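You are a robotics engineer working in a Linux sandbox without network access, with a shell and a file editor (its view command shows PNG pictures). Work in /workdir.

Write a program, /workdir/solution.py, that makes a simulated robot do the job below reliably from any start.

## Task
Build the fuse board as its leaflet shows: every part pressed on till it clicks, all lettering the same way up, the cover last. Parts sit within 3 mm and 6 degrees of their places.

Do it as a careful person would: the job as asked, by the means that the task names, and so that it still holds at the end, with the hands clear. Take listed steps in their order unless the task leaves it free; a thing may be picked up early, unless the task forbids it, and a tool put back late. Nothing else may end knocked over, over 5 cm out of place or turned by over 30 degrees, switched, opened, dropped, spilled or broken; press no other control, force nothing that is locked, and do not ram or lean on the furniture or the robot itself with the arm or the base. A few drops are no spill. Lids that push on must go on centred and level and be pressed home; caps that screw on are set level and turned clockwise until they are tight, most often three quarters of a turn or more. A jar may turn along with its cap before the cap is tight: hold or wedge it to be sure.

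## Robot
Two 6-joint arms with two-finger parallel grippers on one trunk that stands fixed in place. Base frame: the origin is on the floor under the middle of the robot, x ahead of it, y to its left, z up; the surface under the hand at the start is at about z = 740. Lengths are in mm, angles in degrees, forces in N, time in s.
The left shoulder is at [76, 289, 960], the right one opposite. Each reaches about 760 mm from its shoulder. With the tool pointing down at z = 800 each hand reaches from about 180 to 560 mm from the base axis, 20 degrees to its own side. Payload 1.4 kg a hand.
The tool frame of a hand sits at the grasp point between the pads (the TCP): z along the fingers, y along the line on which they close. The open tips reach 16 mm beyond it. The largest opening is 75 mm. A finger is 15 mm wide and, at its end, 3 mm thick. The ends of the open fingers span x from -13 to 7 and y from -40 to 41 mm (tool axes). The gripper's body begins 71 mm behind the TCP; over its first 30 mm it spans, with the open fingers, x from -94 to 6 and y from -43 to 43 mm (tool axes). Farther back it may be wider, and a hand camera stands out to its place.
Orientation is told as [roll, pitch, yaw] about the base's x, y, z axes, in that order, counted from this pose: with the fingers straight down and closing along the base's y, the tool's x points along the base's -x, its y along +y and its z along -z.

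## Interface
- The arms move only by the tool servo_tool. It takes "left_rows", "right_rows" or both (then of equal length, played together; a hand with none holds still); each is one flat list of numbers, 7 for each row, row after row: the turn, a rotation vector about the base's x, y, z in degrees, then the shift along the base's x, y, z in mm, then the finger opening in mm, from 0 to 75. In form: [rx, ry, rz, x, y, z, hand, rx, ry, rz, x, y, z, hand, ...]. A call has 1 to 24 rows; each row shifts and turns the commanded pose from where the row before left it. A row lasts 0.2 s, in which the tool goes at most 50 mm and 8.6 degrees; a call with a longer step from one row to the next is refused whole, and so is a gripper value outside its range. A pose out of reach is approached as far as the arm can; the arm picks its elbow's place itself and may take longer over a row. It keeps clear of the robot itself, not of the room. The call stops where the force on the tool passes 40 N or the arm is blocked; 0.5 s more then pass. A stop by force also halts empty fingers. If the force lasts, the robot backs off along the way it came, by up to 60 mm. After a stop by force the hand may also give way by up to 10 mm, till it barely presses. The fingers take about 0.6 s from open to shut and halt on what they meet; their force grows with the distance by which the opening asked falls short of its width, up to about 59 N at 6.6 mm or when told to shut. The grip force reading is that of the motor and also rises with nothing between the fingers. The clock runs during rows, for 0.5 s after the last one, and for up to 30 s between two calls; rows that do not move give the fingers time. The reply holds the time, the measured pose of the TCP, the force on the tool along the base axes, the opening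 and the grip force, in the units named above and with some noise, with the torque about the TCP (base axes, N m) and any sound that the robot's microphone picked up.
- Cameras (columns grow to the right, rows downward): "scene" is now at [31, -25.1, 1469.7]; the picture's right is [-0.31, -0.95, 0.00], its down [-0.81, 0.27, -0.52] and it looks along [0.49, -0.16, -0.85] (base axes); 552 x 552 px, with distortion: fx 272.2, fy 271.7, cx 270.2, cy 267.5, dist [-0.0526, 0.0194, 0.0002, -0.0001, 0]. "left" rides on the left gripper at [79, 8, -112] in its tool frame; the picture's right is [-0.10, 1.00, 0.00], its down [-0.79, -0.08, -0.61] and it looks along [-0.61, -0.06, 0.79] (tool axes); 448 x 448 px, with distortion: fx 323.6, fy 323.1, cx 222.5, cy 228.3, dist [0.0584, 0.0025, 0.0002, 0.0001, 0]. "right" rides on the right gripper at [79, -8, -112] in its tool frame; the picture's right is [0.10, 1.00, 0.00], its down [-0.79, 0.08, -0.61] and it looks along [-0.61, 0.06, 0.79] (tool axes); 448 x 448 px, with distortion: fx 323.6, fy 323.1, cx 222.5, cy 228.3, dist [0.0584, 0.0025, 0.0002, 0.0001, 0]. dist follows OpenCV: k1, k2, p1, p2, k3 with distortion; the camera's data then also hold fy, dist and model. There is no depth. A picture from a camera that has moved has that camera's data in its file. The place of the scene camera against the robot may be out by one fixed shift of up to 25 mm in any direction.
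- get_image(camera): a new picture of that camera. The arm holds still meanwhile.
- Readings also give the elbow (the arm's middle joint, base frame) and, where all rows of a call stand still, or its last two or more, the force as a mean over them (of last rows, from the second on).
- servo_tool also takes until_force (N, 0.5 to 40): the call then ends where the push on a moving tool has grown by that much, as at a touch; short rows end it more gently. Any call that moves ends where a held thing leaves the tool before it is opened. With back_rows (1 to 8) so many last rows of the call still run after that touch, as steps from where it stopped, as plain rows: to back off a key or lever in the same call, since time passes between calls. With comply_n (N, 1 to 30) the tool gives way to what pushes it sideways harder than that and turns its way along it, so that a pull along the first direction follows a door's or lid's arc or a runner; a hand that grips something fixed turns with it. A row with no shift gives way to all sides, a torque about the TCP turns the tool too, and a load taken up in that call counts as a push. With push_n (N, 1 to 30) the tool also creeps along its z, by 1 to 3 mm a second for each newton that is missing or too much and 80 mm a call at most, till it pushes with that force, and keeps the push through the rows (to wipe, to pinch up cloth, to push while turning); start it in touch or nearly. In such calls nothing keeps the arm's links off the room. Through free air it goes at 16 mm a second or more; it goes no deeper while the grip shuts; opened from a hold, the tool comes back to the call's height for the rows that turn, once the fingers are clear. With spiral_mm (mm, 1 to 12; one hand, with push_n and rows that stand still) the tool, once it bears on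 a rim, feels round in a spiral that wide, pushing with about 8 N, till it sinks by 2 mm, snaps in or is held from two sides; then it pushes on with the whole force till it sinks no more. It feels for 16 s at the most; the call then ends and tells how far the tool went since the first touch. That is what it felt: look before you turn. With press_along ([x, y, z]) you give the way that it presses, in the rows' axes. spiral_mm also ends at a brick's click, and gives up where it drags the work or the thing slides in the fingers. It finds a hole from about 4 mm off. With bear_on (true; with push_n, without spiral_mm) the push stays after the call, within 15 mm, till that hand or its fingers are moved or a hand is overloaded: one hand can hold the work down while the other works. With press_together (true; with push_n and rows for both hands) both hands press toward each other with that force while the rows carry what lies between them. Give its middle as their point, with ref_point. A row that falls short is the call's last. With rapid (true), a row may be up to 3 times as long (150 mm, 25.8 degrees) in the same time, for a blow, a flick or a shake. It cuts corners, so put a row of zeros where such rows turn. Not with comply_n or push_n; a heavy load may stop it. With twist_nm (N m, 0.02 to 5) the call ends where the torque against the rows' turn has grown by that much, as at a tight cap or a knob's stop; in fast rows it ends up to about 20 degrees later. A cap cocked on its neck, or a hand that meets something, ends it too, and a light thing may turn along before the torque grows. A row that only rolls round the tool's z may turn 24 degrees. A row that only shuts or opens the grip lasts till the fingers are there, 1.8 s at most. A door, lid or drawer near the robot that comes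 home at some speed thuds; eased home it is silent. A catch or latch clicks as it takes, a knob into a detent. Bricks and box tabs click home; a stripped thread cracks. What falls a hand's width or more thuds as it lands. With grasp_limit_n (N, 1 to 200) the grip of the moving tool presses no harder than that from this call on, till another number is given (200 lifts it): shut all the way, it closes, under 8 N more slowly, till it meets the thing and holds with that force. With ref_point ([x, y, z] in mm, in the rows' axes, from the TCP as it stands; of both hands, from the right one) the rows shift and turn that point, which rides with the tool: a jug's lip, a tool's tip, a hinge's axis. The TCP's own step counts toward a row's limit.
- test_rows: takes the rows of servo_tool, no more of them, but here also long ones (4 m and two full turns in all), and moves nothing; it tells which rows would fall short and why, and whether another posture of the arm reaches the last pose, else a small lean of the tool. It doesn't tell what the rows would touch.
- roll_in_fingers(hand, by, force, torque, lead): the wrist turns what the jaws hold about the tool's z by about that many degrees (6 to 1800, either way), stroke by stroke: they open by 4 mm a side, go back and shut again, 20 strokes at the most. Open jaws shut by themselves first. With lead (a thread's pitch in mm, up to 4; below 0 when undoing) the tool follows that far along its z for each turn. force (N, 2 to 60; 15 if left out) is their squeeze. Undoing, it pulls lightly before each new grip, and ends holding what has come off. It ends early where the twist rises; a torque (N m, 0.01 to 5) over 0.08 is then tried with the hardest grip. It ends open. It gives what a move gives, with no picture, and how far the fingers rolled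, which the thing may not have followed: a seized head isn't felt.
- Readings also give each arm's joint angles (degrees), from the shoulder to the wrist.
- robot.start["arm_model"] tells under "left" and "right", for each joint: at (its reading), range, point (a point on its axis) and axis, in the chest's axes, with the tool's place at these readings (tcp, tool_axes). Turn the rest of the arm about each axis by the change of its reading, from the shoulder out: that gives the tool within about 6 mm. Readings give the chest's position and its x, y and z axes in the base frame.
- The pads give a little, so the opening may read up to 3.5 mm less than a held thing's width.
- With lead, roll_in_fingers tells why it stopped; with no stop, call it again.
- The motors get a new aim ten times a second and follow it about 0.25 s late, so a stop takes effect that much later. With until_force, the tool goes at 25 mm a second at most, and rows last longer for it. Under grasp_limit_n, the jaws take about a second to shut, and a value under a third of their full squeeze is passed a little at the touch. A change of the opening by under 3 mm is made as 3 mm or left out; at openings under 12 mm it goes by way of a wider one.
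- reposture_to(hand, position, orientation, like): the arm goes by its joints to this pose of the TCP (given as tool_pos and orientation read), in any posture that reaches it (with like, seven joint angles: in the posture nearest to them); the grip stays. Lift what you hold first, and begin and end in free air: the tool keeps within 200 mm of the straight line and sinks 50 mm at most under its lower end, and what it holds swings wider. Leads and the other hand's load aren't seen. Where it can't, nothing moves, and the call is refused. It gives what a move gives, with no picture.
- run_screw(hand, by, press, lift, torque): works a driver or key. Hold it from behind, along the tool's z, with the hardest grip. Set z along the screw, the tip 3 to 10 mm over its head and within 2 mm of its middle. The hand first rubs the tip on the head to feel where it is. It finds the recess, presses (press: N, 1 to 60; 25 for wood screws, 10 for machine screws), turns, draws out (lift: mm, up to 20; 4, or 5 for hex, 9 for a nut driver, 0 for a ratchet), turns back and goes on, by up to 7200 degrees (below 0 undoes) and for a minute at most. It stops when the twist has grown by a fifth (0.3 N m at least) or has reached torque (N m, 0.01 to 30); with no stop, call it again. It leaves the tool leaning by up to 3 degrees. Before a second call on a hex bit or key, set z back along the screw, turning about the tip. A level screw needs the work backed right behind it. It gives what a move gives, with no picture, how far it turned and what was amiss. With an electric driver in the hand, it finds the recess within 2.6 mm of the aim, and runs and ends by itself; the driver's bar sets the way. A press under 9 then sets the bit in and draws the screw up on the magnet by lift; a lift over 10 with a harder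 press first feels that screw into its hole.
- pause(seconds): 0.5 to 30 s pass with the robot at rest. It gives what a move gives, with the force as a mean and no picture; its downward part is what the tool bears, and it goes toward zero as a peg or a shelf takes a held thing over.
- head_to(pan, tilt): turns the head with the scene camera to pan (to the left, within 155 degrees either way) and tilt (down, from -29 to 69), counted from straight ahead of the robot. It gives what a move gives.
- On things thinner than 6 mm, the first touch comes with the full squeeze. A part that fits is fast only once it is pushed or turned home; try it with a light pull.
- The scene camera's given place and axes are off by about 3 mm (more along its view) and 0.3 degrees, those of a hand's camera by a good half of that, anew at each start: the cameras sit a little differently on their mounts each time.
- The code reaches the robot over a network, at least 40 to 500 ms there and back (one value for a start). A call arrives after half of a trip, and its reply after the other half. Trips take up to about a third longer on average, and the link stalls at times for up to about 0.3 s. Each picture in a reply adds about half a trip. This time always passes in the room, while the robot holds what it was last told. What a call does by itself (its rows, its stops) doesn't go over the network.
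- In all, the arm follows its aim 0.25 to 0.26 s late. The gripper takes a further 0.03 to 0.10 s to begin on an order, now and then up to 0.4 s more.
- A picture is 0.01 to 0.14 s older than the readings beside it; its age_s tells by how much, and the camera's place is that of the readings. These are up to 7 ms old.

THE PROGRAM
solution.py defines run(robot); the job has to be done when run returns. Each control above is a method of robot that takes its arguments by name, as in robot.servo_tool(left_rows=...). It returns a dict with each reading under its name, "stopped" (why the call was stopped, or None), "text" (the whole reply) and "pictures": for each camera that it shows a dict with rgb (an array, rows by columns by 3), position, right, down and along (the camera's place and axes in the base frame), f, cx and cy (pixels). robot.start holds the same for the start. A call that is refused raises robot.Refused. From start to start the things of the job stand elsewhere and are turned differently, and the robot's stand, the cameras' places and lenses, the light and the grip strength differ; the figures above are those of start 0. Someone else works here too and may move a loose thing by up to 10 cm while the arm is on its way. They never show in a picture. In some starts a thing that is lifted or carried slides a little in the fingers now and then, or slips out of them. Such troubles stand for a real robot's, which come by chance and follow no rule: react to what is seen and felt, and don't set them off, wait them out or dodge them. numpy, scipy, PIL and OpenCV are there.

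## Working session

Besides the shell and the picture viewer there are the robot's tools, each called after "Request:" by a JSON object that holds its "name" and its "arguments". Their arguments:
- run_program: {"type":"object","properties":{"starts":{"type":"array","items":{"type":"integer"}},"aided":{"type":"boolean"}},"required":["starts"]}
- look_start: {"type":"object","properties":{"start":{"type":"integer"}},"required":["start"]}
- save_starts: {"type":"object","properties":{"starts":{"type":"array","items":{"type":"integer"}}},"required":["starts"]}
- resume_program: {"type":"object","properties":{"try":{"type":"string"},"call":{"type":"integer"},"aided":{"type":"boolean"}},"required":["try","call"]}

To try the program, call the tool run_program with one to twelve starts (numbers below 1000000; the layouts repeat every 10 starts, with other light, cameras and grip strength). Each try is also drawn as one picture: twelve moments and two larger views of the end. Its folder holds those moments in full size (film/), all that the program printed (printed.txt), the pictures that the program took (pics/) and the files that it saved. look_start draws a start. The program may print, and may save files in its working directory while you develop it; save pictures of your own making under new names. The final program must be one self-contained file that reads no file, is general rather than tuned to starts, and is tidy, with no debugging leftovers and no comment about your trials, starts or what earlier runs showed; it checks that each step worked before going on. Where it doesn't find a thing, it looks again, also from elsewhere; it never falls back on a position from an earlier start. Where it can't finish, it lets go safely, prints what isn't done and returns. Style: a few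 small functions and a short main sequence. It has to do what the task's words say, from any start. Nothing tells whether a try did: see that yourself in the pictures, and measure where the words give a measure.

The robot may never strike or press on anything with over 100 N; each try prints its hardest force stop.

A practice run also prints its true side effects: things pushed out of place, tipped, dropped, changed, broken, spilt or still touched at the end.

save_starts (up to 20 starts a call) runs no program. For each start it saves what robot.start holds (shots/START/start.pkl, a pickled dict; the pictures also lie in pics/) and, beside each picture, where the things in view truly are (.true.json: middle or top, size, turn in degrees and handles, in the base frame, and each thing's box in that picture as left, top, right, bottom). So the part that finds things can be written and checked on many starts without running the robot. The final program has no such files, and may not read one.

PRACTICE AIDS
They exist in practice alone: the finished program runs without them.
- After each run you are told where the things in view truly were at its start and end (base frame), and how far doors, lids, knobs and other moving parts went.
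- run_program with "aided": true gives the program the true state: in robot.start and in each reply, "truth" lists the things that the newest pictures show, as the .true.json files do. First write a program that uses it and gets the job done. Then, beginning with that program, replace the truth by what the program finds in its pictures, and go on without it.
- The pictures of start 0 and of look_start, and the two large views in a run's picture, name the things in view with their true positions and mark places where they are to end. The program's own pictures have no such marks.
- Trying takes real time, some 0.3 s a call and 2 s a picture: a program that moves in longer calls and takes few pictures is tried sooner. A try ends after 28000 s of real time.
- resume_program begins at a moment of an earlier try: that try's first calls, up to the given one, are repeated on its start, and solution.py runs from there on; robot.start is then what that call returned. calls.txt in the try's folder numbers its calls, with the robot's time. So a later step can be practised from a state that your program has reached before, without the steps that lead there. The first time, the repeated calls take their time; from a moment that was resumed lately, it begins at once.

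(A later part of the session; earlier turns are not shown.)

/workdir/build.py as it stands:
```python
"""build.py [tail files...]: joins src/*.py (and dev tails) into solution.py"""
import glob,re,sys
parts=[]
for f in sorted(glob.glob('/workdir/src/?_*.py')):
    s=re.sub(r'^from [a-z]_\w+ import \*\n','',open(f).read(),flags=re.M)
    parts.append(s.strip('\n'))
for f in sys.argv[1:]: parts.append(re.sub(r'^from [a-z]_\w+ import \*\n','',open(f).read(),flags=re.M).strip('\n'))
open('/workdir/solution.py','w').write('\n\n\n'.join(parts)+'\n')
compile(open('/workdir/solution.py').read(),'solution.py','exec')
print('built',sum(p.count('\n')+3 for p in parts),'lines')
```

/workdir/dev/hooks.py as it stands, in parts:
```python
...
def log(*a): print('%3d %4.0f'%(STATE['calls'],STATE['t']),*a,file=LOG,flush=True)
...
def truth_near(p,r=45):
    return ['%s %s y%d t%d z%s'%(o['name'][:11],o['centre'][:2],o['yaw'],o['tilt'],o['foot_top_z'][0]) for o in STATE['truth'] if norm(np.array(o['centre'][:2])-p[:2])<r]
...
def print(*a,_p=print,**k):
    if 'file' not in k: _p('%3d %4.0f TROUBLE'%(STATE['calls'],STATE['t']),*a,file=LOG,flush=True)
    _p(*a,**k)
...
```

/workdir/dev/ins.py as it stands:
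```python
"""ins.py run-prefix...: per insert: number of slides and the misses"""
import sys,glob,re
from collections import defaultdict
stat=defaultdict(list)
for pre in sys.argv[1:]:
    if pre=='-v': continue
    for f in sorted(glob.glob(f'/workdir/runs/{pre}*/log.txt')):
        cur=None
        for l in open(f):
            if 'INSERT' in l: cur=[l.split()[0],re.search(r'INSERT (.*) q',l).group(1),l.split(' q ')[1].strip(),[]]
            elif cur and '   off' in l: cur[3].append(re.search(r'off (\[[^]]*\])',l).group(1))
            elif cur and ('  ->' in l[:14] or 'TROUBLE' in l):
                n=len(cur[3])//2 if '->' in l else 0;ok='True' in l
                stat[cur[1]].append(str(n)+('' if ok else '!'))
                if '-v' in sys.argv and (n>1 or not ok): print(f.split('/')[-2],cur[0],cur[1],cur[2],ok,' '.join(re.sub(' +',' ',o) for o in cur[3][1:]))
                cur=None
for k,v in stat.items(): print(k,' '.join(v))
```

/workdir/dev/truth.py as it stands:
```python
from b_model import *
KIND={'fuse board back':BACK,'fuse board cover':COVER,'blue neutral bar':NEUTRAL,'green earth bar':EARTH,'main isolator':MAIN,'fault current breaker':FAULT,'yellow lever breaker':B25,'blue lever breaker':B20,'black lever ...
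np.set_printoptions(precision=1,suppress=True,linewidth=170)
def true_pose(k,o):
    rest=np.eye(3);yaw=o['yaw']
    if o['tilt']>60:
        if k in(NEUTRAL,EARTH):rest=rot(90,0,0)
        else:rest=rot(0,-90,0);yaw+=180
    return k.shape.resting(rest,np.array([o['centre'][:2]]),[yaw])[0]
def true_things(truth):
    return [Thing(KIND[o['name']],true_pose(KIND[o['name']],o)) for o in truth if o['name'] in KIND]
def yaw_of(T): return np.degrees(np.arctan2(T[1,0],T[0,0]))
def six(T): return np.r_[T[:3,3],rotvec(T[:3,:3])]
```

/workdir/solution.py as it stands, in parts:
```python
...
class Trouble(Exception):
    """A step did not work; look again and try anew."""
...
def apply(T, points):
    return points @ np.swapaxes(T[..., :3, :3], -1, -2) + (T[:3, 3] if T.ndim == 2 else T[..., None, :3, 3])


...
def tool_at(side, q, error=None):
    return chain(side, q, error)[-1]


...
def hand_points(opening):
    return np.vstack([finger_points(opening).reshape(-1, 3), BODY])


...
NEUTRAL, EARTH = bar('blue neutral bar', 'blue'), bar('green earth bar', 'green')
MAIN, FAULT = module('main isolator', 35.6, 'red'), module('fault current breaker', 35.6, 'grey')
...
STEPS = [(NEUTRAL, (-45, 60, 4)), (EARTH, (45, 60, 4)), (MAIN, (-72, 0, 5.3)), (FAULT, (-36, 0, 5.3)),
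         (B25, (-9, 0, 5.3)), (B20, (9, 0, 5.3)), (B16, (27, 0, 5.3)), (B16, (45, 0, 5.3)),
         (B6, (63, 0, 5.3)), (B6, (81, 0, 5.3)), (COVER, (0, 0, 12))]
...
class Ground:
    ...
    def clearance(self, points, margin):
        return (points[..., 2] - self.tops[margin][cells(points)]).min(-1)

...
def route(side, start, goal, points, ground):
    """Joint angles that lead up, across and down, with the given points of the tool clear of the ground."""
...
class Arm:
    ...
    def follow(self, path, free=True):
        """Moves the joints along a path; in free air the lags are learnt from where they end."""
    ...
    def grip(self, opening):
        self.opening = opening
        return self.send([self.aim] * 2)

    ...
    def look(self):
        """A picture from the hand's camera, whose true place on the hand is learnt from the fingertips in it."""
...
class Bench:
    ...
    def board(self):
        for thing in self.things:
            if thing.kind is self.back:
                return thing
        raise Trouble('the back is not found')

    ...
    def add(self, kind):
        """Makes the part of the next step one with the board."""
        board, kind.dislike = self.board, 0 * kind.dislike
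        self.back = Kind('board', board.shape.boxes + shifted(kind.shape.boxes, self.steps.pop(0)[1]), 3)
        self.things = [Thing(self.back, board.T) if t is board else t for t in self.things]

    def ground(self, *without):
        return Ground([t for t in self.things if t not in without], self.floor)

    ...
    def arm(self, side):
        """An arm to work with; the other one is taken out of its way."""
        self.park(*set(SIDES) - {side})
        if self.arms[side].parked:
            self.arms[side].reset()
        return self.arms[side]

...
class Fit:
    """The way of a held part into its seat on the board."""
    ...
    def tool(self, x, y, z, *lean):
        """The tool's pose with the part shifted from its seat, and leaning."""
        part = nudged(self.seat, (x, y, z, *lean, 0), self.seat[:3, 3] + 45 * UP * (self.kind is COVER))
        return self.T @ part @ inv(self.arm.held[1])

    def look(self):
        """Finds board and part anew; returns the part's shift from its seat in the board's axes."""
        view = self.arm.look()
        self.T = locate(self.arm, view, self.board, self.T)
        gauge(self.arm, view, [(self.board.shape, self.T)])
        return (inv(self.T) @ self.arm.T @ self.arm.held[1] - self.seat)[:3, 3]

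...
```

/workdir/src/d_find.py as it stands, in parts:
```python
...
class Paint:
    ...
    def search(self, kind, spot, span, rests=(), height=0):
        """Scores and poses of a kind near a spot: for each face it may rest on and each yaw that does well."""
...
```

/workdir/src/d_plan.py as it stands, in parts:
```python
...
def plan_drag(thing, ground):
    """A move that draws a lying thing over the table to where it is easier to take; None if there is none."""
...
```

```bash
cd /workdir; tail -c 30 /tmp/tplan.txt; cat > dev/x5.py <<'E'
X=dict(rng=None,dragged=set(),drops=None)
_next_move=next_move
def next_move(bench,kind,seat):
    if X['rng'] is None:
        X['rng']=np.random.default_rng(int(abs(sum(bench.robot.start['left_tool_pos']))*10));a=int(X['rng'].integers(1,6));X['drops']={a,a+2,a+4}
    if kind in (EARTH,MAIN,FAULT) and kind not in X['dragged']:
        X['dragged'].add(kind);part=[t for t in bench.things if t.kind is kind]
        m=part and plan_drag(part[0],bench.ground(part[0]))
        if m and np.isfinite(m.cost): return m
    return _next_move(bench,kind,seat)
_drag=drag
def drag(bench,move):
    T0=move.thing.T;a=truth_near(move.thing.spot,25);_drag(bench,move);bench.arms[move.side].look();log('DRAGGED',move.thing.kind.name,(move.goal-T0)[:2,3],a,truth_near(move.thing.spot,130))
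_insert=insert
def insert(bench,arm,goal):
    n=len(STEPS)-len(bench.steps)
    if X['drops'] and n in X['drops']:
        X['drops'].remove(n);fit,ground=Fit(bench,arm,goal),bench.ground();above=fit.way[0,:6].copy()
        above[2]=max(above[2]+10,8-ground.clearance(apply(goal,arm.held[0].shape.bulk),16))
        path=route(arm.side,arm.T,fit.tool(above),np.vstack([hand_points(0),apply(arm.held[1],arm.held[0].shape.bulk)]),ground)
        inside=[k for k,q in enumerate(path) if (abs(apply(inv(bench.board.T)@tool_at(arm.side,q)@arm.held[1],arm.held[0].shape.mid)[:2])<(120,90)).all()]
        arm.follow(path[:X['rng'].choice(inside)+1]);arm.grip(75);arm.grip(0);raise Trouble('DROPPED on purpose')
    _insert(bench,arm,goal)
E
python3 build.py dev/truth.py dev/x5.py dev/hooks.py; python3 -m pyflakes solution.py 2>/dev/null | head
```

```text
22, 23, 23, 24] fails 0 of 60
built 1703 lines
```

Request:
{"name": "run_program", "arguments": {"starts": [50,51,52,53,54,55,56,57,58,59], "aided": true}}

```text
start 50: the program ran to its end; ended at 1044 s after 548 calls; force stops 0; side effects: none; picture: runs/040_start50/film.png
truly, at the start (base frame, mm): fuse board back middle [454.0, -106.0, 752.0], turned 174.0 degrees; blue neutral bar middle [355.0, -254.0, 746.0], turned 179.0 degrees; green earth bar middle [474.0, -263.0, 746.0], turned -151.0 degrees; main isolator middle [581.0, -471.0, 758.0], turned -115.0 degrees; fault current breaker middle [586.0, -358.0, 758.0], turned 96.0 degrees; yellow lever breaker middle [358.0, 87.0, 778.0], turned -67.0 degrees; blue lever breaker middle [517.0, 88.0, 778.0], turned -87.0 degrees; black lever breaker middle [508.0, 35.0, 778.0], turned -103.0 degrees; black lever breaker middle [382.0,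 20.0, 778.0], turned -101.0 degrees; green lever breaker middle [594.0, 204.0, 778.0], turned -80.0 degrees; green lever breaker middle [441.0, 187.0, 778.0], turned -61.0 degrees; fuse board cover middle [370.0, -433.0, 771.0], turned -88.0 degrees; screw foot middle [405.0, 330.0, 766.0], turned -90.0 degrees; screw foot middle [485.0, 330.0, 766.0], turned -90.0 degrees; thick pine block middle [445.0, 370.0, 753.0], turned -90.0 degrees; screw foot middle [405.0, 410.0, 766.0], turned -90.0 degrees
truly, at the end (base frame, mm): fuse board back middle [502.0, -118.0, 752.0], turned 139.0 degrees; blue neutral bar middle [497.0, -193.0, 757.0], turned 139.0 degrees; green earth bar middle [429.0, -134.0, 757.0], turned 140.0 degrees; main isolator middle [368.0, -224.0, 778.0], turned -102.0 degrees; fault current breaker middle [586.0, -358.0, 758.0], turned 96.0 degrees; yellow lever breaker middle [358.0, 87.0, 778.0], turned -67.0 degrees; blue lever breaker middle [517.0, 88.0, 778.0], turned -87.0 degrees; black lever breaker middle [508.0, 35.0, 778.0], turned -103.0 degrees; black lever breaker middle [382.0, 20.0, 778.0], turned -101.0 degrees; green lever breaker middle [594.0, 204.0, 778.0], turned -80.0 degrees; green lever breaker middle [441.0, 187.0, 778.0], turned -61.0 degrees; fuse board cover middle [370.0, -433.0, 771.0], turned -88.0 degrees; screw foot middle [405.0, 410.0, 766.0], turned -90.0 degrees; screw foot middle [405.0, 330.0, 766.0], turned -90.0 degrees; thick pine block middle [445.0, 370.0, 753.0], turned -90.0 degrees; screw foot middle [485.0, 410.0, 766.0], turned -90.0 degrees
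the right arm finds no clear way
the right arm finds no clear way
the right arm finds no clear way
the right arm finds no clear way
the right arm finds no clear way
the right arm finds no clear way
the right arm finds no clear way
the right arm finds no clear way
the right arm finds no clear way
the right arm finds no clear way
the right arm finds no clear way
the right arm finds no clear way
Not fitted: main isolator, fault current breaker, yellow breaker, blue breaker, black breaker, black breaker, green breaker, green breaker, cover
calls 548 t 1043.6 cpu 151

start 51: the program ran to its end; ended at 1850 s after 712 calls; force stops 0; side effects: none; picture: runs/040_start51/film.png
truly, at the start (base frame, mm): fuse board back middle [473.0, -194.0, 752.0], turned -92.0 degrees; blue neutral bar middle [498.0, -413.0, 746.0], turned 82.0 degrees; green earth bar middle [554.0, 128.0, 746.0], turned 30.0 degrees; main isolator middle [630.0, -574.0, 758.0], turned 95.0 degrees; fault current breaker middle [590.0, -383.0, 758.0], turned 140.0 degrees; yellow lever breaker middle [361.0, 28.0, 778.0], turned -103.0 degrees; blue lever breaker middle [501.0, 53.0, 778.0], turned -99.0 degrees; black lever breaker middle [606.0, -44.0, 778.0], turned -73.0 degrees; black lever breaker middle [466.0, -6.0, 778.0], turned -79.0 degrees; green lever breaker middle [691.0, 60.0, 778.0], turned -64.0 degrees; green lever breaker middle [340.0, 114.0, 778.0], turned -104.0 degrees; fuse board cover middle [364.0, -456.0, 771.0], turned -75.0 degrees; screw foot middle [405.0, 360.0, 766.0], turned -90.0 degrees; screw foot middle [405.0, 280.0, 766.0], turned -90.0 degrees; thick pine block middle [445.0, 320.0, 753.0], turned -90.0 degrees; screw foot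 middle [485.0, 360.0, 766.0], turned -90.0 degrees
truly, at the end (base frame, mm): fuse board back middle [465.0, -198.0, 752.0], turned -94.0 degrees; blue neutral bar middle [528.0, -156.0, 757.0], turned -93.0 degrees; green earth bar middle [522.0, -246.0, 757.0], turned -93.0 degrees; main isolator middle [441.0, -125.0, 786.0], turned -93.0 degrees; fault current breaker middle [590.0, -383.0, 758.0], turned 140.0 degrees; yellow lever breaker middle [354.0, 30.0, 778.0], turned -111.0 degrees; blue lever breaker middle [501.0, 53.0, 778.0], turned -99.0 degrees; black lever breaker middle [606.0, -44.0, 778.0], turned -73.0 degrees; black lever breaker middle [466.0, -6.0, 778.0], turned -79.0 degrees; green lever breaker middle [691.0, 60.0, 778.0], turned -64.0 degrees; green lever breaker middle [340.0, 114.0, 778.0], turned -104.0 degrees; fuse board cover middle [364.0, -456.0, 771.0], turned -75.0 degrees; screw foot middle [405.0, 360.0, 766.0], turned -90.0 degrees; screw foot middle [405.0, 280.0, 766.0], turned -90.0 degrees; screw foot middle [485.0, 360.0, 766.0], turned -90.0 degrees; thick pine block middle [445.0, 320.0, 753.0], turned -90.0 degrees
DROPPED on purpose
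the main isolator is not found
the main isolator is not found
the main isolator is not found
the main isolator is not found
the main isolator is not found
the main isolator is not found
the main isolator is not found
the main isolator is not found
the main isolator is not found
the main isolator is not found
the main isolator is not found
Not fitted: main isolator, fault current breaker, yellow breaker, blue breaker, black breaker, black breaker, green breaker, green breaker, cover
calls 712 t 1850.2 cpu 272

start 52: the program ran to its end; ended at 3627 s after 1170 calls; force stops 0; side effects: none; picture: runs/040_start52/film.png
truly, at the start (base frame, mm): fuse board back middle [516.0, -132.0, 752.0], turned -90.0 degrees; blue neutral bar middle [307.0, -69.0, 746.0], turned -166.0 degrees; green earth bar middle [360.0, -177.0, 746.0], turned 74.0 degrees; main isolator middle [659.0, -378.0, 758.0], turned 103.0 degrees; fault current breaker middle [538.0, -324.0, 758.0], turned 38.0 degrees; yellow lever breaker middle [468.0, 123.0, 778.0], turned -94.0 degrees; blue lever breaker middle [592.0, 87.0, 778.0], turned -73.0 degrees; black lever breaker middle [529.0, 15.0, 778.0], turned -76.0 degrees; black lever breaker middle [408.0, 19.0, 778.0], turned -107.0 degrees; green lever breaker middle [556.0, 212.0, 778.0], turned -79.0 degrees; green lever breaker middle [363.0, 118.0, 778.0], turned -124.0 degrees; fuse board cover middle [379.0, -423.0, 771.0], turned -95.0 degrees; screw foot middle [405.0, 330.0, 766.0], turned -90.0 degrees; screw foot middle [485.0, 330.0, 766.0], turned -90.0 degrees; thick pine block middle [445.0, 370.0, 753.0], turned -90.0 degrees; screw foot middle [405.0, 410.0, 766.0], turned -90.0 degrees
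truly, at the end (base frame, mm): fuse board back middle [525.0, -126.0, 752.0], turned -94.0 degrees; blue neutral bar middle [588.0, -86.0, 757.0], turned -95.0 degrees; green earth bar middle [582.0, -176.0, 757.0], turned 86.0 degrees; main isolator middle [531.0, -55.0, 783.0], turned -94.0 degrees; fault current breaker middle [528.0, -91.0, 783.0], turned -94.0 degrees; yellow lever breaker middle [407.0, -120.0, 778.0], turned -98.0 degrees; blue lever breaker middle [592.0, 87.0, 778.0], turned -73.0 degrees; black lever breaker middle [529.0, 15.0, 778.0], turned -76.0 degrees; black lever breaker middle [408.0, 19.0, 778.0], turned -107.0 degrees; green lever breaker middle [556.0, 212.0, 778.0], turned -79.0 degrees; green lever breaker middle [363.0, 118.0, 778.0], turned -124.0 degrees; fuse board cover middle [379.0, -423.0, 771.0], turned -95.0 degrees; screw foot middle [405.0, 410.0, 766.0], turned -90.0 degrees; screw foot middle [405.0, 330.0, 766.0], turned -90.0 degrees; thick pine block middle [445.0, 370.0, 753.0], turned -90.0 degrees; screw foot middle [485.0, 410.0, 766.0], turned -90.0 degrees
the green earth bar is not as expected
DROPPED on purpose
the right arm does not reach there
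DROPPED on purpose
the right arm does not reach there
no way is found to take the yellow breaker
the yellow breaker is not found
the yellow breaker is not where it should be
the yellow breaker is not where it should be
the yellow breaker is not found
the yellow breaker is not found
the yellow breaker is not found
the yellow breaker is not found
the yellow breaker is not found
the yellow breaker is not found
the yellow breaker is not found
Not fitted: yellow breaker, blue breaker, black breaker, black breaker, green breaker, green breaker, cover
calls 1170 t 3626.3 cpu 376

start 53: the program ran to its end; ended at 2242 s after 839 calls; force stops 0; side effects: wf safety is still touched; picture: runs/040_start53/film.png
truly, at the start (base frame, mm): fuse board back middle [448.0, -156.0, 752.0], turned 164.0 degrees; blue neutral bar middle [272.0, -144.0, 746.0], turned -123.0 degrees; green earth bar middle [257.0, 26.0, 746.0], turned 20.0 degrees; main isolator middle [502.0, -526.0, 758.0], turned -12.0 degrees; fault current breaker middle [523.0, -359.0, 758.0], turned -161.0 degrees; yellow lever breaker middle [369.0, 36.0, 778.0], turned -100.0 degrees; blue lever breaker middle [595.0, 52.0, 778.0], turned -102.0 degrees; black lever breaker middle [545.0, -7.0, 778.0], turned -82.0 degrees; black lever breaker middle [430.0, -12.0, 778.0], turned -95.0 degrees; green lever breaker middle [489.0, 151.0, 778.0], turned -52.0 degrees; green lever breaker middle [389.0, 108.0, 778.0], turned -66.0 degrees; fuse board cover middle [346.0, -449.0, 771.0], turned -83.0 degrees; screw foot middle [355.0, 360.0, 766.0], turned -90.0 degrees; screw foot middle [355.0, 280.0, 766.0], turned -90.0 degrees; screw foot middle [435.0, 360.0, 766.0], turned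 -90.0 degrees; thick pine block middle [395.0, 320.0, 753.0], turned -90.0 degrees
truly, at the end (base frame, mm): fuse board back middle [454.0, -172.0, 752.0], turned 98.0 degrees; blue neutral bar middle [401.0, -225.0, 757.0], turned 98.0 degrees; green earth bar middle [389.0, -136.0, 757.0], turned 98.0 degrees; main isolator middle [464.0, -243.0, 783.0], turned 99.0 degrees; fault current breaker middle [198.0, -303.0, 762.0], turned 90.0 degrees; yellow lever breaker middle [369.0, 36.0, 778.0], turned -100.0 degrees; blue lever breaker middle [595.0, 52.0, 778.0], turned -102.0 degrees; black lever breaker middle [545.0, -7.0, 778.0], turned -82.0 degrees; black lever breaker middle [430.0, -12.0, 778.0], turned -95.0 degrees; green lever breaker middle [489.0, 151.0, 778.0], turned -52.0 degrees; green lever breaker middle [389.0, 108.0, 778.0], turned -66.0 degrees; fuse board cover middle [346.0, -449.0, 771.0], turned -83.0 degrees; screw foot middle [355.0, 360.0, 766.0], turned -90.0 degrees; screw foot middle [355.0, 280.0, 766.0], turned -90.0 degrees; screw foot middle [435.0, 360.0, 766.0], turned -90.0 degrees; thick pine block middle [395.0, 320.0, 753.0], turned -90.0 degrees
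DROPPED on purpose
the fault current breaker is not found
the fault current breaker is not found
the fault current breaker is not found
the fault current breaker is not found
the fault current breaker is not found
the fault current breaker is not found
the fault current breaker is not found
the fault current breaker is not found
the fault current breaker is not found
the fault current breaker is not found
the fault current breaker is not found
Not fitted: fault current breaker, yellow breaker, blue breaker, black breaker, black breaker, green breaker, green breaker, cover
calls 839 t 2242.0 cpu 307

start 54: the program ran to its end; ended at 1780 s after 617 calls; force stops 0; side effects: none; picture: runs/040_start54/film.png
truly, at the start (base frame, mm): fuse board back middle [369.0, -137.0, 752.0], turned -93.0 degrees; blue neutral bar middle [230.0, 25.0, 746.0], turned -180.0 degrees; green earth bar middle [481.0, -299.0, 746.0], turned -58.0 degrees; main isolator middle [476.0, -404.0, 758.0], turned -93.0 degrees; fault current breaker middle [518.0, -143.0, 758.0], turned 12.0 degrees; yellow lever breaker middle [274.0, 121.0, 778.0], turned -91.0 degrees; blue lever breaker middle [494.0, 99.0, 778.0], turned -89.0 degrees; black lever breaker middle [480.0, 58.0, 778.0], turned -79.0 degrees; black lever breaker middle [352.0, 43.0, 778.0], turned -53.0 degrees; green lever breaker middle [467.0, 153.0, 778.0], turned -66.0 degrees; green lever breaker middle [345.0, 186.0, 778.0], turned -91.0 degrees; fuse board cover middle [301.0, -424.0, 771.0], turned -82.0 degrees; screw foot middle [385.0, 410.0, 766.0], turned -90.0 degrees; screw foot middle [305.0, 410.0, 766.0], turned -90.0 degrees; thick pine block middle [345.0, 370.0, 753.0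], turned -90.0 degrees; screw foot middle [385.0, 330.0, 766.0], turned -90.0 degrees
truly, at the end (base frame, mm): fuse board back middle [360.0, -143.0, 752.0], turned -72.0 degrees; blue neutral bar middle [403.0, -82.0, 757.0], turned -72.0 degrees; green earth bar middle [395.0, -158.0, 757.0], turned -83.0 degrees; main isolator middle [476.0, -404.0, 758.0], turned -93.0 degrees; fault current breaker middle [518.0, -143.0, 758.0], turned 12.0 degrees; yellow lever breaker middle [551.0, 180.0, 778.0], turned 37.0 degrees; blue lever breaker middle [494.0, 99.0, 778.0], turned -89.0 degrees; black lever breaker middle [480.0, 58.0, 778.0], turned -79.0 degrees; black lever breaker middle [498.0, -47.0, 778.0], turned -116.0 degrees; green lever breaker middle [467.0, 153.0, 778.0], turned -66.0 degrees; green lever breaker middle [344.0, 186.0, 778.0], turned -91.0 degrees; fuse board cover middle [301.0, -424.0, 771.0], turned -82.0 degrees; screw foot middle [305.0, 410.0, 766.0], turned -90.0 degrees; screw foot middle [305.0, 330.0, 766.0], turned -90.0 degrees; screw foot middle [385.0, 410.0, 766.0], turned -90.0 degrees; thick pine block middle [345.0, 370.0, 753.0], turned -90.0 degrees
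DROPPED on purpose
the green earth bar is not found
the green earth bar is not found
the green earth bar is not found
the green earth bar is not found
the green earth bar is not found
the green earth bar is not as expected
the green earth bar is not as expected
the green earth bar is not as expected
the green earth bar is not as expected
the green earth bar is not as expected
Not fitted: green earth bar, main isolator, fault current breaker, yellow breaker, blue breaker, black breaker, black breaker, green breaker, green breaker, cover
calls 617 t 1780.3 cpu 344

start 55: the program ran to its end; ended at 3104 s after 1256 calls; force stops 0; side effects: none; picture: runs/040_start55/film.png
truly, at the start (base frame, mm): fuse board back middle [470.0, -163.0, 752.0], turned 77.0 degrees; blue neutral bar middle [281.0, 12.0, 746.0], turned -88.0 degrees; green earth bar middle [255.0, -134.0, 746.0], turned -126.0 degrees; main isolator middle [670.0, -446.0, 758.0], turned 136.0 degrees; fault current breaker middle [265.0, -255.0, 758.0], turned -116.0 degrees; yellow lever breaker middle [341.0, 105.0, 778.0], turned -105.0 degrees; blue lever breaker middle [499.0, 92.0, 778.0], turned -92.0 degrees; black lever breaker middle [538.0, 9.0, 778.0], turned -63.0 degrees; black lever breaker middle [407.0, 18.0, 778.0], turned -90.0 degrees; green lever breaker middle [547.0, 200.0, 778.0], turned -121.0 degrees; green lever breaker middle [364.0, 205.0, 778.0], turned -72.0 degrees; fuse board cover middle [325.0, -422.0, 771.0], turned -90.0 degrees; screw foot middle [355.0, 330.0, 766.0], turned -90.0 degrees; screw foot middle [435.0, 330.0, 766.0], turned -90.0 degrees; thick pine block middle [395.0, 370.0, 753.0], turned -90.0 degrees; screw foot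 middle [355.0, 410.0, 766.0], turned -90.0 degrees
truly, at the end (base frame, mm): fuse board back middle [436.0, -156.0, 752.0], turned 113.0 degrees; blue neutral bar middle [398.0, -220.0, 757.0], turned 114.0 degrees; green earth bar middle [363.0, -138.0, 757.0], turned 114.0 degrees; main isolator middle [464.0, -222.0, 783.0], turned 114.0 degrees; fault current breaker middle [450.0, -189.0, 783.0], turned 114.0 degrees; yellow lever breaker middle [439.0, -164.0, 783.0], turned 113.0 degrees; blue lever breaker middle [432.0, -147.0, 783.0], turned 113.0 degrees; black lever breaker middle [378.0, -122.0, 794.0], turned 116.0 degrees; black lever breaker middle [425.0, -131.0, 783.0], turned 113.0 degrees; green lever breaker middle [547.0, 200.0, 778.0], turned -121.0 degrees; green lever breaker middle [364.0, 205.0, 778.0], turned -72.0 degrees; fuse board cover middle [325.0, -422.0, 771.0], turned -90.0 degrees; screw foot middle [355.0, 410.0, 766.0], turned -90.0 degrees; screw foot middle [355.0, 330.0, 766.0], turned -90.0 degrees; screw foot middle [435.0, 410.0, 766.0], turned -90.0 degrees; thick pine block middle [395.0, 370.0, 753.0], turned -90.0 degrees
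the right arm fell short
DROPPED on purpose
DROPPED on purpose
DROPPED on purpose
the black breaker is not found
the black breaker is not found
the black breaker is not found
the black breaker is not found
the black breaker is not found
the black breaker is not found
the black breaker is not found
the black breaker is not found
the black breaker is not found
the black breaker is not found
the black breaker is not found
the black breaker is not found
Not fitted: black breaker, green breaker, green breaker, cover
calls 1256 t 3104.3 cpu 313

start 56: the program ran to its end; ended at 2970 s after 1069 calls; force stops 0; side effects: wf breaker0 on the floor; picture: runs/040_start56/film.png
truly, at the start (base frame, mm): fuse board back middle [512.0, -153.0, 752.0], turned -94.0 degrees; blue neutral bar middle [313.0, -216.0, 746.0], turned -146.0 degrees; green earth bar middle [348.0, -103.0, 746.0], turned -32.0 degrees; main isolator middle [597.0, -469.0, 758.0], turned -47.0 degrees; fault current breaker middle [609.0, -326.0, 758.0], turned -178.0 degrees; yellow lever breaker middle [355.0, 86.0, 778.0], turned -70.0 degrees; blue lever breaker middle [539.0, 102.0, 778.0], turned -70.0 degrees; black lever breaker middle [572.0, 36.0, 778.0], turned -81.0 degrees; black lever breaker middle [411.0, 9.0, 778.0], turned -91.0 degrees; green lever breaker middle [654.0, 179.0, 778.0], turned -89.0 degrees; green lever breaker middle [557.0, 176.0, 778.0], turned -53.0 degrees; fuse board cover middle [391.0, -425.0, 771.0], turned -81.0 degrees; screw foot middle [405.0, 410.0, 766.0], turned -90.0 degrees; screw foot middle [485.0, 410.0, 766.0], turned -90.0 degrees; screw foot middle [405.0, 330.0, 766.0], turned -90.0 degrees; thick pine block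 middle [445.0, 370.0, 753.0], turned -90.0 degrees
truly, at the end (base frame, mm): fuse board back middle [510.0, -150.0, 752.0], turned -98.0 degrees; blue neutral bar middle [575.0, -113.0, 757.0], turned 82.0 degrees; green earth bar middle [563.0, -203.0, 757.0], turned -98.0 degrees; main isolator middle [519.0, -78.0, 783.0], turned -97.0 degrees; fault current breaker middle [514.0, -114.0, 783.0], turned -97.0 degrees; yellow lever breaker middle [-384.0, -224.0, 9.0], turned 136.0 degrees; blue lever breaker middle [539.0, 102.0, 778.0], turned -70.0 degrees; black lever breaker middle [572.0, 36.0, 778.0], turned -81.0 degrees; black lever breaker middle [411.0, 9.0, 778.0], turned -91.0 degrees; green lever breaker middle [654.0, 179.0, 778.0], turned -89.0 degrees; green lever breaker middle [557.0, 176.0, 778.0], turned -53.0 degrees; fuse board cover middle [391.0, -425.0, 771.0], turned -81.0 degrees; screw foot middle [405.0, 410.0, 766.0], turned -90.0 degrees; screw foot middle [405.0, 330.0, 766.0], turned -90.0 degrees; thick pine block middle [445.0, 370.0, 753.0], turned -90.0 degrees; screw foot middle [485.0, 410.0, 766.0], turned -90.0 degrees
the blue neutral bar is not as expected
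DROPPED on purpose
the yellow breaker is not found
the yellow breaker is not found
the yellow breaker is not found
the yellow breaker is not found
the yellow breaker is not found
the yellow breaker is not found
the yellow breaker is not found
the yellow breaker is not found
the yellow breaker is not found
the yellow breaker is not found
the yellow breaker is not found
the yellow breaker is not found
the yellow breaker is not found
Not fitted: yellow breaker, blue breaker, black breaker, black breaker, green breaker, green breaker, cover
calls 1069 t 2969.9 cpu 321

start 57: the program ran to its end; ended at 1709 s after 741 calls; force stops 0; side effects: wf safety on the floor; picture: runs/040_start57/film.png
truly, at the start (base frame, mm): fuse board back middle [494.0, -150.0, 752.0], turned 1.0 degrees; blue neutral bar middle [333.0, -211.0, 746.0], turned -89.0 degrees; green earth bar middle [321.0, -3.0, 746.0], turned -167.0 degrees; main isolator middle [585.0, -462.0, 758.0], turned 102.0 degrees; fault current breaker middle [569.0, -316.0, 758.0], turned 20.0 degrees; yellow lever breaker middle [456.0, -19.0, 778.0], turned -83.0 degrees; blue lever breaker middle [558.0, 104.0, 778.0], turned -113.0 degrees; black lever breaker middle [591.0, -12.0, 778.0], turned -107.0 degrees; black lever breaker middle [418.0, 74.0, 778.0], turned -66.0 degrees; green lever breaker middle [719.0, 132.0, 778.0], turned -63.0 degrees; green lever breaker middle [517.0, 46.0, 778.0], turned -101.0 degrees; fuse board cover middle [370.0, -415.0, 771.0], turned 82.0 degrees; screw foot middle [405.0, 410.0, 766.0], turned -90.0 degrees; screw foot middle [405.0, 330.0, 766.0], turned -90.0 degrees; thick pine block middle [445.0, 370.0, 753.0], turned -90.0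 degrees; screw foot middle [485.0, 410.0, 766.0], turned -90.0 degrees
truly, at the end (base frame, mm): fuse board back middle [472.0, -166.0, 752.0], turned -78.0 degrees; blue neutral bar middle [522.0, -110.0, 757.0], turned -78.0 degrees; green earth bar middle [540.0, -198.0, 757.0], turned -78.0 degrees; main isolator middle [458.0, -95.0, 783.0], turned -77.0 degrees; fault current breaker middle [487.0, -491.0, 38.0], turned 121.0 degrees; yellow lever breaker middle [456.0, -19.0, 778.0], turned -83.0 degrees; blue lever breaker middle [558.0, 104.0, 778.0], turned -113.0 degrees; black lever breaker middle [591.0, -12.0, 778.0], turned -107.0 degrees; black lever breaker middle [418.0, 74.0, 778.0], turned -66.0 degrees; green lever breaker middle [719.0, 132.0, 778.0], turned -63.0 degrees; green lever breaker middle [517.0, 46.0, 778.0], turned -101.0 degrees; fuse board cover middle [370.0, -415.0, 771.0], turned 82.0 degrees; screw foot middle [405.0, 410.0, 766.0], turned -90.0 degrees; screw foot middle [405.0, 330.0, 766.0], turned -90.0 degrees; thick pine block middle [445.0, 370.0, 753.0], turned -90.0 degrees; screw foot middle [485.0, 410.0, 766.0], turned -90.0 degrees
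DROPPED on purpose
the right arm stopped in row 6 (right hand): the held thing left the tool; the commanded pose is now the measured one
the right arm stopped in row 6 (right hand): the held thing left the tool; the commanded pose is now the measured one
the right arm does not reach there
the fault current breaker is not found
the fault current breaker is not found
the fault current breaker is not found
the fault current breaker is not found
Not fitted: fault current breaker, yellow breaker, blue breaker, black breaker, black breaker, green breaker, green breaker, cover
calls 741 t 1709.2 cpu 214

start 58: the program ran to its end; ended at 3219 s after 1078 calls; force stops 0; side effects: none; picture: runs/040_start58/film.png
truly, at the start (base frame, mm): fuse board back middle [409.0, -131.0, 752.0], turned -85.0 degrees; blue neutral bar middle [544.0, -35.0, 746.0], turned -70.0 degrees; green earth bar middle [272.0, -206.0, 746.0], turned -108.0 degrees; main isolator middle [539.0, -502.0, 758.0], turned -68.0 degrees; fault current breaker middle [501.0, -314.0, 758.0], turned 124.0 degrees; yellow lever breaker middle [269.0, 92.0, 778.0], turned -104.0 degrees; blue lever breaker middle [425.0, 80.0, 778.0], turned -73.0 degrees; black lever breaker middle [527.0, 45.0, 778.0], turned -80.0 degrees; black lever breaker middle [419.0, 22.0, 778.0], turned -93.0 degrees; green lever breaker middle [472.0, 156.0, 778.0], turned -63.0 degrees; green lever breaker middle [375.0, 162.0, 778.0], turned -98.0 degrees; fuse board cover middle [329.0, -420.0, 771.0], turned -101.0 degrees; screw foot middle [355.0, 410.0, 766.0], turned -90.0 degrees; screw foot middle [435.0, 410.0, 766.0], turned -90.0 degrees; thick pine block middle [395.0, 370.0, 753.0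], turned -90.0 degrees; screw foot middle [355.0, 330.0, 766.0], turned -90.0 degrees
truly, at the end (base frame, mm): fuse board back middle [428.0, -135.0, 752.0], turned -72.0 degrees; blue neutral bar middle [472.0, -74.0, 757.0], turned 108.0 degrees; green earth bar middle [499.0, -159.0, 757.0], turned -72.0 degrees; main isolator middle [407.0, -66.0, 783.0], turned -71.0 degrees; fault current breaker middle [417.0, -101.0, 783.0], turned -72.0 degrees; yellow lever breaker middle [252.0, -199.0, 781.0], turned -68.0 degrees; blue lever breaker middle [425.0, 80.0, 778.0], turned -73.0 degrees; black lever breaker middle [527.0, 45.0, 778.0], turned -80.0 degrees; black lever breaker middle [294.0, 9.0, 778.0], turned -50.0 degrees; green lever breaker middle [472.0, 156.0, 778.0], turned -63.0 degrees; green lever breaker middle [375.0, 162.0, 778.0], turned -98.0 degrees; fuse board cover middle [329.0, -420.0, 771.0], turned -101.0 degrees; screw foot middle [355.0, 410.0, 766.0], turned -90.0 degrees; screw foot middle [355.0, 330.0, 766.0], turned -90.0 degrees; screw foot middle [435.0, 410.0, 766.0], turned -90.0 degrees; thick pine block middle [395.0, 370.0, 753.0], turned -90.0 degrees
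the blue neutral bar is not as expected
DROPPED on purpose
the yellow breaker is not found
the yellow breaker is not found
the yellow breaker is not found
the yellow breaker is not found
the yellow breaker is not where it should be
the yellow breaker is not found
the yellow breaker is not found
the yellow breaker is not found
the yellow breaker is not where it should be
the yellow breaker is not found
the yellow breaker is not found
the yellow breaker is not found
the yellow breaker is not found
Not fitted: yellow breaker, blue breaker, black breaker, black breaker, green breaker, green breaker, cover
calls 1078 t 3218.8 cpu 388

start 59: the program ran to its end; ended at 2858 s after 1141 calls; force stops 0; side effects: none; picture: runs/040_start59/film.png
truly, at the start (base frame, mm): fuse board back middle [482.0, -199.0, 752.0], turned -179.0 degrees; blue neutral bar middle [341.0, -33.0, 746.0], turned 104.0 degrees; green earth bar middle [331.0, -210.0, 746.0], turned 96.0 degrees; main isolator middle [641.0, -478.0, 758.0], turned 171.0 degrees; fault current breaker middle [540.0, -437.0, 758.0], turned 8.0 degrees; yellow lever breaker middle [404.0, 81.0, 778.0], turned -77.0 degrees; blue lever breaker middle [586.0, 86.0, 778.0], turned -104.0 degrees; black lever breaker middle [504.0, 40.0, 778.0], turned -92.0 degrees; black lever breaker middle [476.0, -42.0, 778.0], turned -122.0 degrees; green lever breaker middle [486.0, 214.0, 778.0], turned -69.0 degrees; green lever breaker middle [441.0, 156.0, 778.0], turned -100.0 degrees; fuse board cover middle [388.0, -430.0, 771.0], turned -84.0 degrees; screw foot middle [405.0, 410.0, 766.0], turned -90.0 degrees; screw foot middle [405.0, 330.0, 766.0], turned -90.0 degrees; thick pine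 block middle [445.0, 370.0, 753.0], turned -90.0 degrees; screw foot middle [485.0, 410.0, 766.0], turned -90.0 degrees
truly, at the end (base frame, mm): fuse board back middle [538.0, -204.0, 752.0], turned 109.0 degrees; blue neutral bar middle [496.0, -267.0, 757.0], turned 109.0 degrees; green earth bar middle [466.0, -182.0, 757.0], turned 109.0 degrees; main isolator middle [561.0, -273.0, 783.0], turned 110.0 degrees; fault current breaker middle [549.0, -239.0, 783.0], turned 110.0 degrees; yellow lever breaker middle [541.0, -213.0, 783.0], turned 109.0 degrees; blue lever breaker middle [573.0, -127.0, 764.0], turned 19.0 degrees; black lever breaker middle [504.0, 40.0, 778.0], turned -92.0 degrees; black lever breaker middle [476.0, -42.0, 778.0], turned -122.0 degrees; green lever breaker middle [486.0, 214.0, 778.0], turned -69.0 degrees; green lever breaker middle [441.0, 156.0, 778.0], turned -100.0 degrees; fuse board cover middle [384.0, -465.0, 771.0], turned -82.0 degrees; screw foot middle [405.0, 410.0, 766.0], turned -90.0 degrees; screw foot middle [405.0, 330.0, 766.0], turned -90.0 degrees; thick pine block middle [445.0, 370.0, 753.0], turned -90.0 degrees; screw foot middle [485.0, 410.0, 766.0], turned -90.0 degrees
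the right arm finds no clear way
the right arm finds no clear way
the right arm fell short
DROPPED on purpose
the right arm does not reach there
the right arm fell short
the right arm fell short
DROPPED on purpose
the right arm fell short
DROPPED on purpose
the right arm does not reach there
the blue breaker is not found
the blue breaker is not found
the blue breaker is not found
the blue breaker is not found
the blue breaker is not found
the blue breaker is not found
the blue breaker is not found
the blue breaker is not found
the blue breaker is not found
the blue breaker is not found
the blue breaker is not found
Not fitted: blue breaker, black breaker, black breaker, green breaker, green breaker, cover
calls 1141 t 2858.3 cpu 282
```

```bash
cd /workdir; grep -h "DRAGGED" runs/040*/log.txt | sed 's/  */ /g' | python3 -c "
import sys,re,numpy as np
for l in sys.stdin:
    m=re.search(r'DRAGGED (.*?) \[(.*?)\] (\[.*?\'\]) (\[.*\])',l);n=m.group(1)[:9]
    a=[s for s in eval(m.group(3)) if s[:9]==n];b=[s for s in eval(m.group(4)) if s[:9]==n]
    P=lambda s:np.array(eval(re.search(r'\[.*\]',s).group(0)))
    print(n,'asked',m.group(2),'got',(P(b[0])-P(a[0])) if a and b else '?',a[0].split('] ')[1] if a else '',b[0].split('] ')[1] if b else '')
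"; python3 dev/ins.py 040; grep "PICK\|PUT\|TROUBLE\|INSERT" runs/040_start50/log.txt | cut -c1-120 | head -34
```

```text
green ear asked -77.9 45.  got [-77.  42.] y-151 t90 z740.0 y-151 t90 z740.0
main isol asked -60.6 35.  got [-55.  33.] y-115 t90 z740.0 y-116 t90 z740.0
green ear asked -17.3 -10.  got [-3. -4.] y30 t90 z740.0 y31 t90 z740.0
main isol asked -63.6 63.6 got [-64.  54.] y95 t90 z740.0 y95 t90 z740.0
green ear asked  5.2 19.3 got [ 5. 16.] y74 t90 z740.0 y74 t90 z740.0
main isol asked -103.9 -60.  got [-101.  -51.] y103 t90 z740.0 y103 t90 z740.0
fault cur asked -24.7 24.7 got [-17.  19.] y38 t90 z740.0 y39 t90 z740.0
green ear asked  45. -77.9 got [ 43. -72.] y20 t90 z740.0 y20 t90 z740.0
main isol asked -18.1 67.6 got [-19.  64.] y-12 t90 z740.0 y-12 t90 z740.0
fault cur asked -14.1 14.1 got [-10.   8.] y-161 t90 z740.0 y-163 t90 z740.0
green ear asked -19.3 5.2 got [-13.   4.] y-58 t90 z740.0 y-58 t90 z740.0
green ear asked 20. 0. got [19.  3.] y-126 t90 z740.0 y-126 t90 z740.0
main isol asked -84.9 84.9 got [-87.  80.] y136 t90 z740.0 y136 t90 z740.0
fault cur asked 43.3 25.  got [42. 21.] y-116 t90 z740.0 y-116 t90 z740.0
green ear asked  0. -20. got [  1. -17.] y-32 t90 z740.0 y-32 t90 z740.0
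main isol asked -63.6 63.6 got [-63.  59.] y-47 t90 z740.0 y-47 t90 z740.0
fault cur asked -33.8 9.1 got [-29.   0.] y-178 t90 z740.0 y178 t90 z740.0
green ear asked  5.2 -19.3 got [  4. -14.] y-167 t90 z740.0 y-168 t90 z740.0
main isol asked -35.4 35.4 got [-31.  29.] y102 t90 z740.0 y103 t90 z740.0
fault cur asked -19.3 5.2 got [-11.   1.] y20 t90 z740.0 y21 t90 z740.0
green ear asked 19.3 5.2 got [20.  6.] y-102 t90 z740.0 y-102 t90 z740.0
main isol asked -45. 77.9 got [-41.  73.] y-68 t90 z740.0 y-73 t90 z740.0
fault cur asked -14.1 14.1 got [-8.  9.] y124 t90 z740.0 y124 t90 z740.0
green ear asked 17.5 30.3 got [16. 22.] y96 t90 z740.0 y96 t90 z740.0
main isol asked -24.7 24.7 got [-21.  15.] y171 t90 z740.0 y168 t90 z740.0
fault cur asked -25. 43.3 got [-22.  40.] y8 t90 z740.0 y8 t90 z740.0
blue neutral bar 0! 1 1 1 1 1 1 1 1 1 0! 0! 0!
green earth bar 1 1 1 1 0! 1 3 1 1 0! 0! 0!
main isolator 0! 0! 0! 0! 0! 0! 0! 0! 0! 0! 0! 0! 0! 0! 1 1 1 1 1 1 0!
fault current breaker 1 0! 0! 1 1 0! 0! 0! 1 0! 0!
yellow breaker 0! 1 0! 0! 1
blue breaker 0! 1 0!
black breaker 1 0!
 48  133 PICK back [ 454.4 -106.6] right y 0.0 lean 0 cost 18
 57  149 PUT [ 502.5 -124.7  740. ] yaw 141
 68  167 PICK blue neutral bar [ 353.8 -252.9] right x 82.5 lean 8 cost 20
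 77  186 PUT [ 372.9 -270.6  746. ] yaw -149
 90  208 PICK blue neutral bar [ 366.2 -260.2] right x 52.5 lean 38 cost 14
100  228 PUT [331.3 -50.4 740. ] yaw 170
112  250 PICK blue neutral bar [331.8 -52.1] right x 0.0 lean 0 cost 3
126  270 INSERT blue neutral bar q [ 16.   61.8  58.8  61.3  89.8 -36. ]
126  270 TROUBLE the right arm finds no clear way
126  270 PUT [331.8 -52.1 740. ] yaw 171
138  288 PICK blue neutral bar [333.5 -55.2] right x 22.5 lean 23 cost 7
148  305 INSERT blue neutral bar q [ 10.3  44.3  92.8  27.3  74.2 -39.5]
165  333 PICK green earth bar [ 469.3 -262.8] right DRAG [-77.9  45. ] lean 0 cost 4
182  363 PICK green earth bar [ 393.  -219.5] right x 82.5 lean 8 cost 20
191  380 PUT [ 383.7 -247.6  746. ] yaw -134
202  396 PICK green earth bar [ 374.9 -236.8] right x 52.5 lean 38 cost 14
212  416 PUT [ 369.4 -242.   740. ] yaw 39
225  440 PICK green earth bar [ 361.9 -241.3] right x 0.0 lean 0 cost 3
234  454 INSERT green earth bar q [ 25.6  52.5  77.   54.   90.1 -25.8]
252  484 PICK main isolator [ 589.3 -476.9] right DRAG [-60.6  35. ] lean 30 cost 10
269  514 PICK main isolator [ 531.1 -442.7] right y 82.5 lean 8 cost 20
278  533 PUT [ 361.2 -263.5  757.8] yaw -72
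292  562 PICK main isolator [ 349.9 -226.9] right y 45.0 lean 45 cost 13
302  583 PUT [ 354.8 -219.3  740. ] yaw -103
315  607 PICK main isolator [ 355.6 -218.2] right y 15.0 lean 15 cost 4
325  625 INSERT main isolator q [ 15.6  63.3  45.6  64.1 101.6  52.7]
325  625 TROUBLE the right arm finds no clear way
325  625 PUT [ 355.6 -218.2  740. ] yaw -103
336  642 PICK main isolator [ 358.1 -218.4] right y 15.0 lean 15 cost 8
346  661 INSERT main isolator q [ 15.1  66.   40.8  67.4 100.5  52.2]
346  661 TROUBLE the right arm finds no clear way
346  661 PUT [ 358.1 -218.4  740. ] yaw -103
357  677 PICK main isolator [ 358.7 -221.1] right y 15.0 lean 15 cost 12
367  695 INSERT main isolator q [ 15.5  63.6  45.4  63.9 101.5  51.9]
```

```bash
cd /workdir; ls; wc -l src/*.py; ls dev; ls runs 2>/dev/null | tail -5
```

```text
build.py
crop.py
dev
kin0.py
lib
m.png
m2.png
mont.py
pics
runs
shots
solution.py
src
src_036
src_038
src_039
start0
state.pkl
t.py
tools_list.py
tplan.py
  130 src/a_geom.py
  232 src/b_model.py
  200 src/c_vision.py
  132 src/d_find.py
  204 src/d_plan.py
  157 src/e_arm.py
  165 src/f_bench.py
  112 src/g_task.py
   92 src/h_fit.py
   87 src/i_main.py
 1511 total
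back.pkl
bar.pkl
calib.py
cback.py
cback2.py
cbar.py
fits.pkl
gather.py
hooks.py
ins.py
kcal.py
kcal2.py
kcal3.py
kcal4.py
kcal5.py
kcal6.py
lagfit.py
lagfit2.py
lg.sh
nocover.py
perch.py
pl.py
plot.py
rec.py
resume.txt
selfc.py
selfc2.py
selfc3.py
shifts.pkl
show.py
snapload.py
sub.py
t1.py
t2.py
tann.py
tback.py
tid.py
tid2.py
tips.pkl
tips.py
tips2.py
trials.py
truth.py
tscene.py
x0.py
x1.py
x2.py
x3.py
x4.py
x5.py
040_start55
040_start56
040_start57
040_start58
040_start59
```

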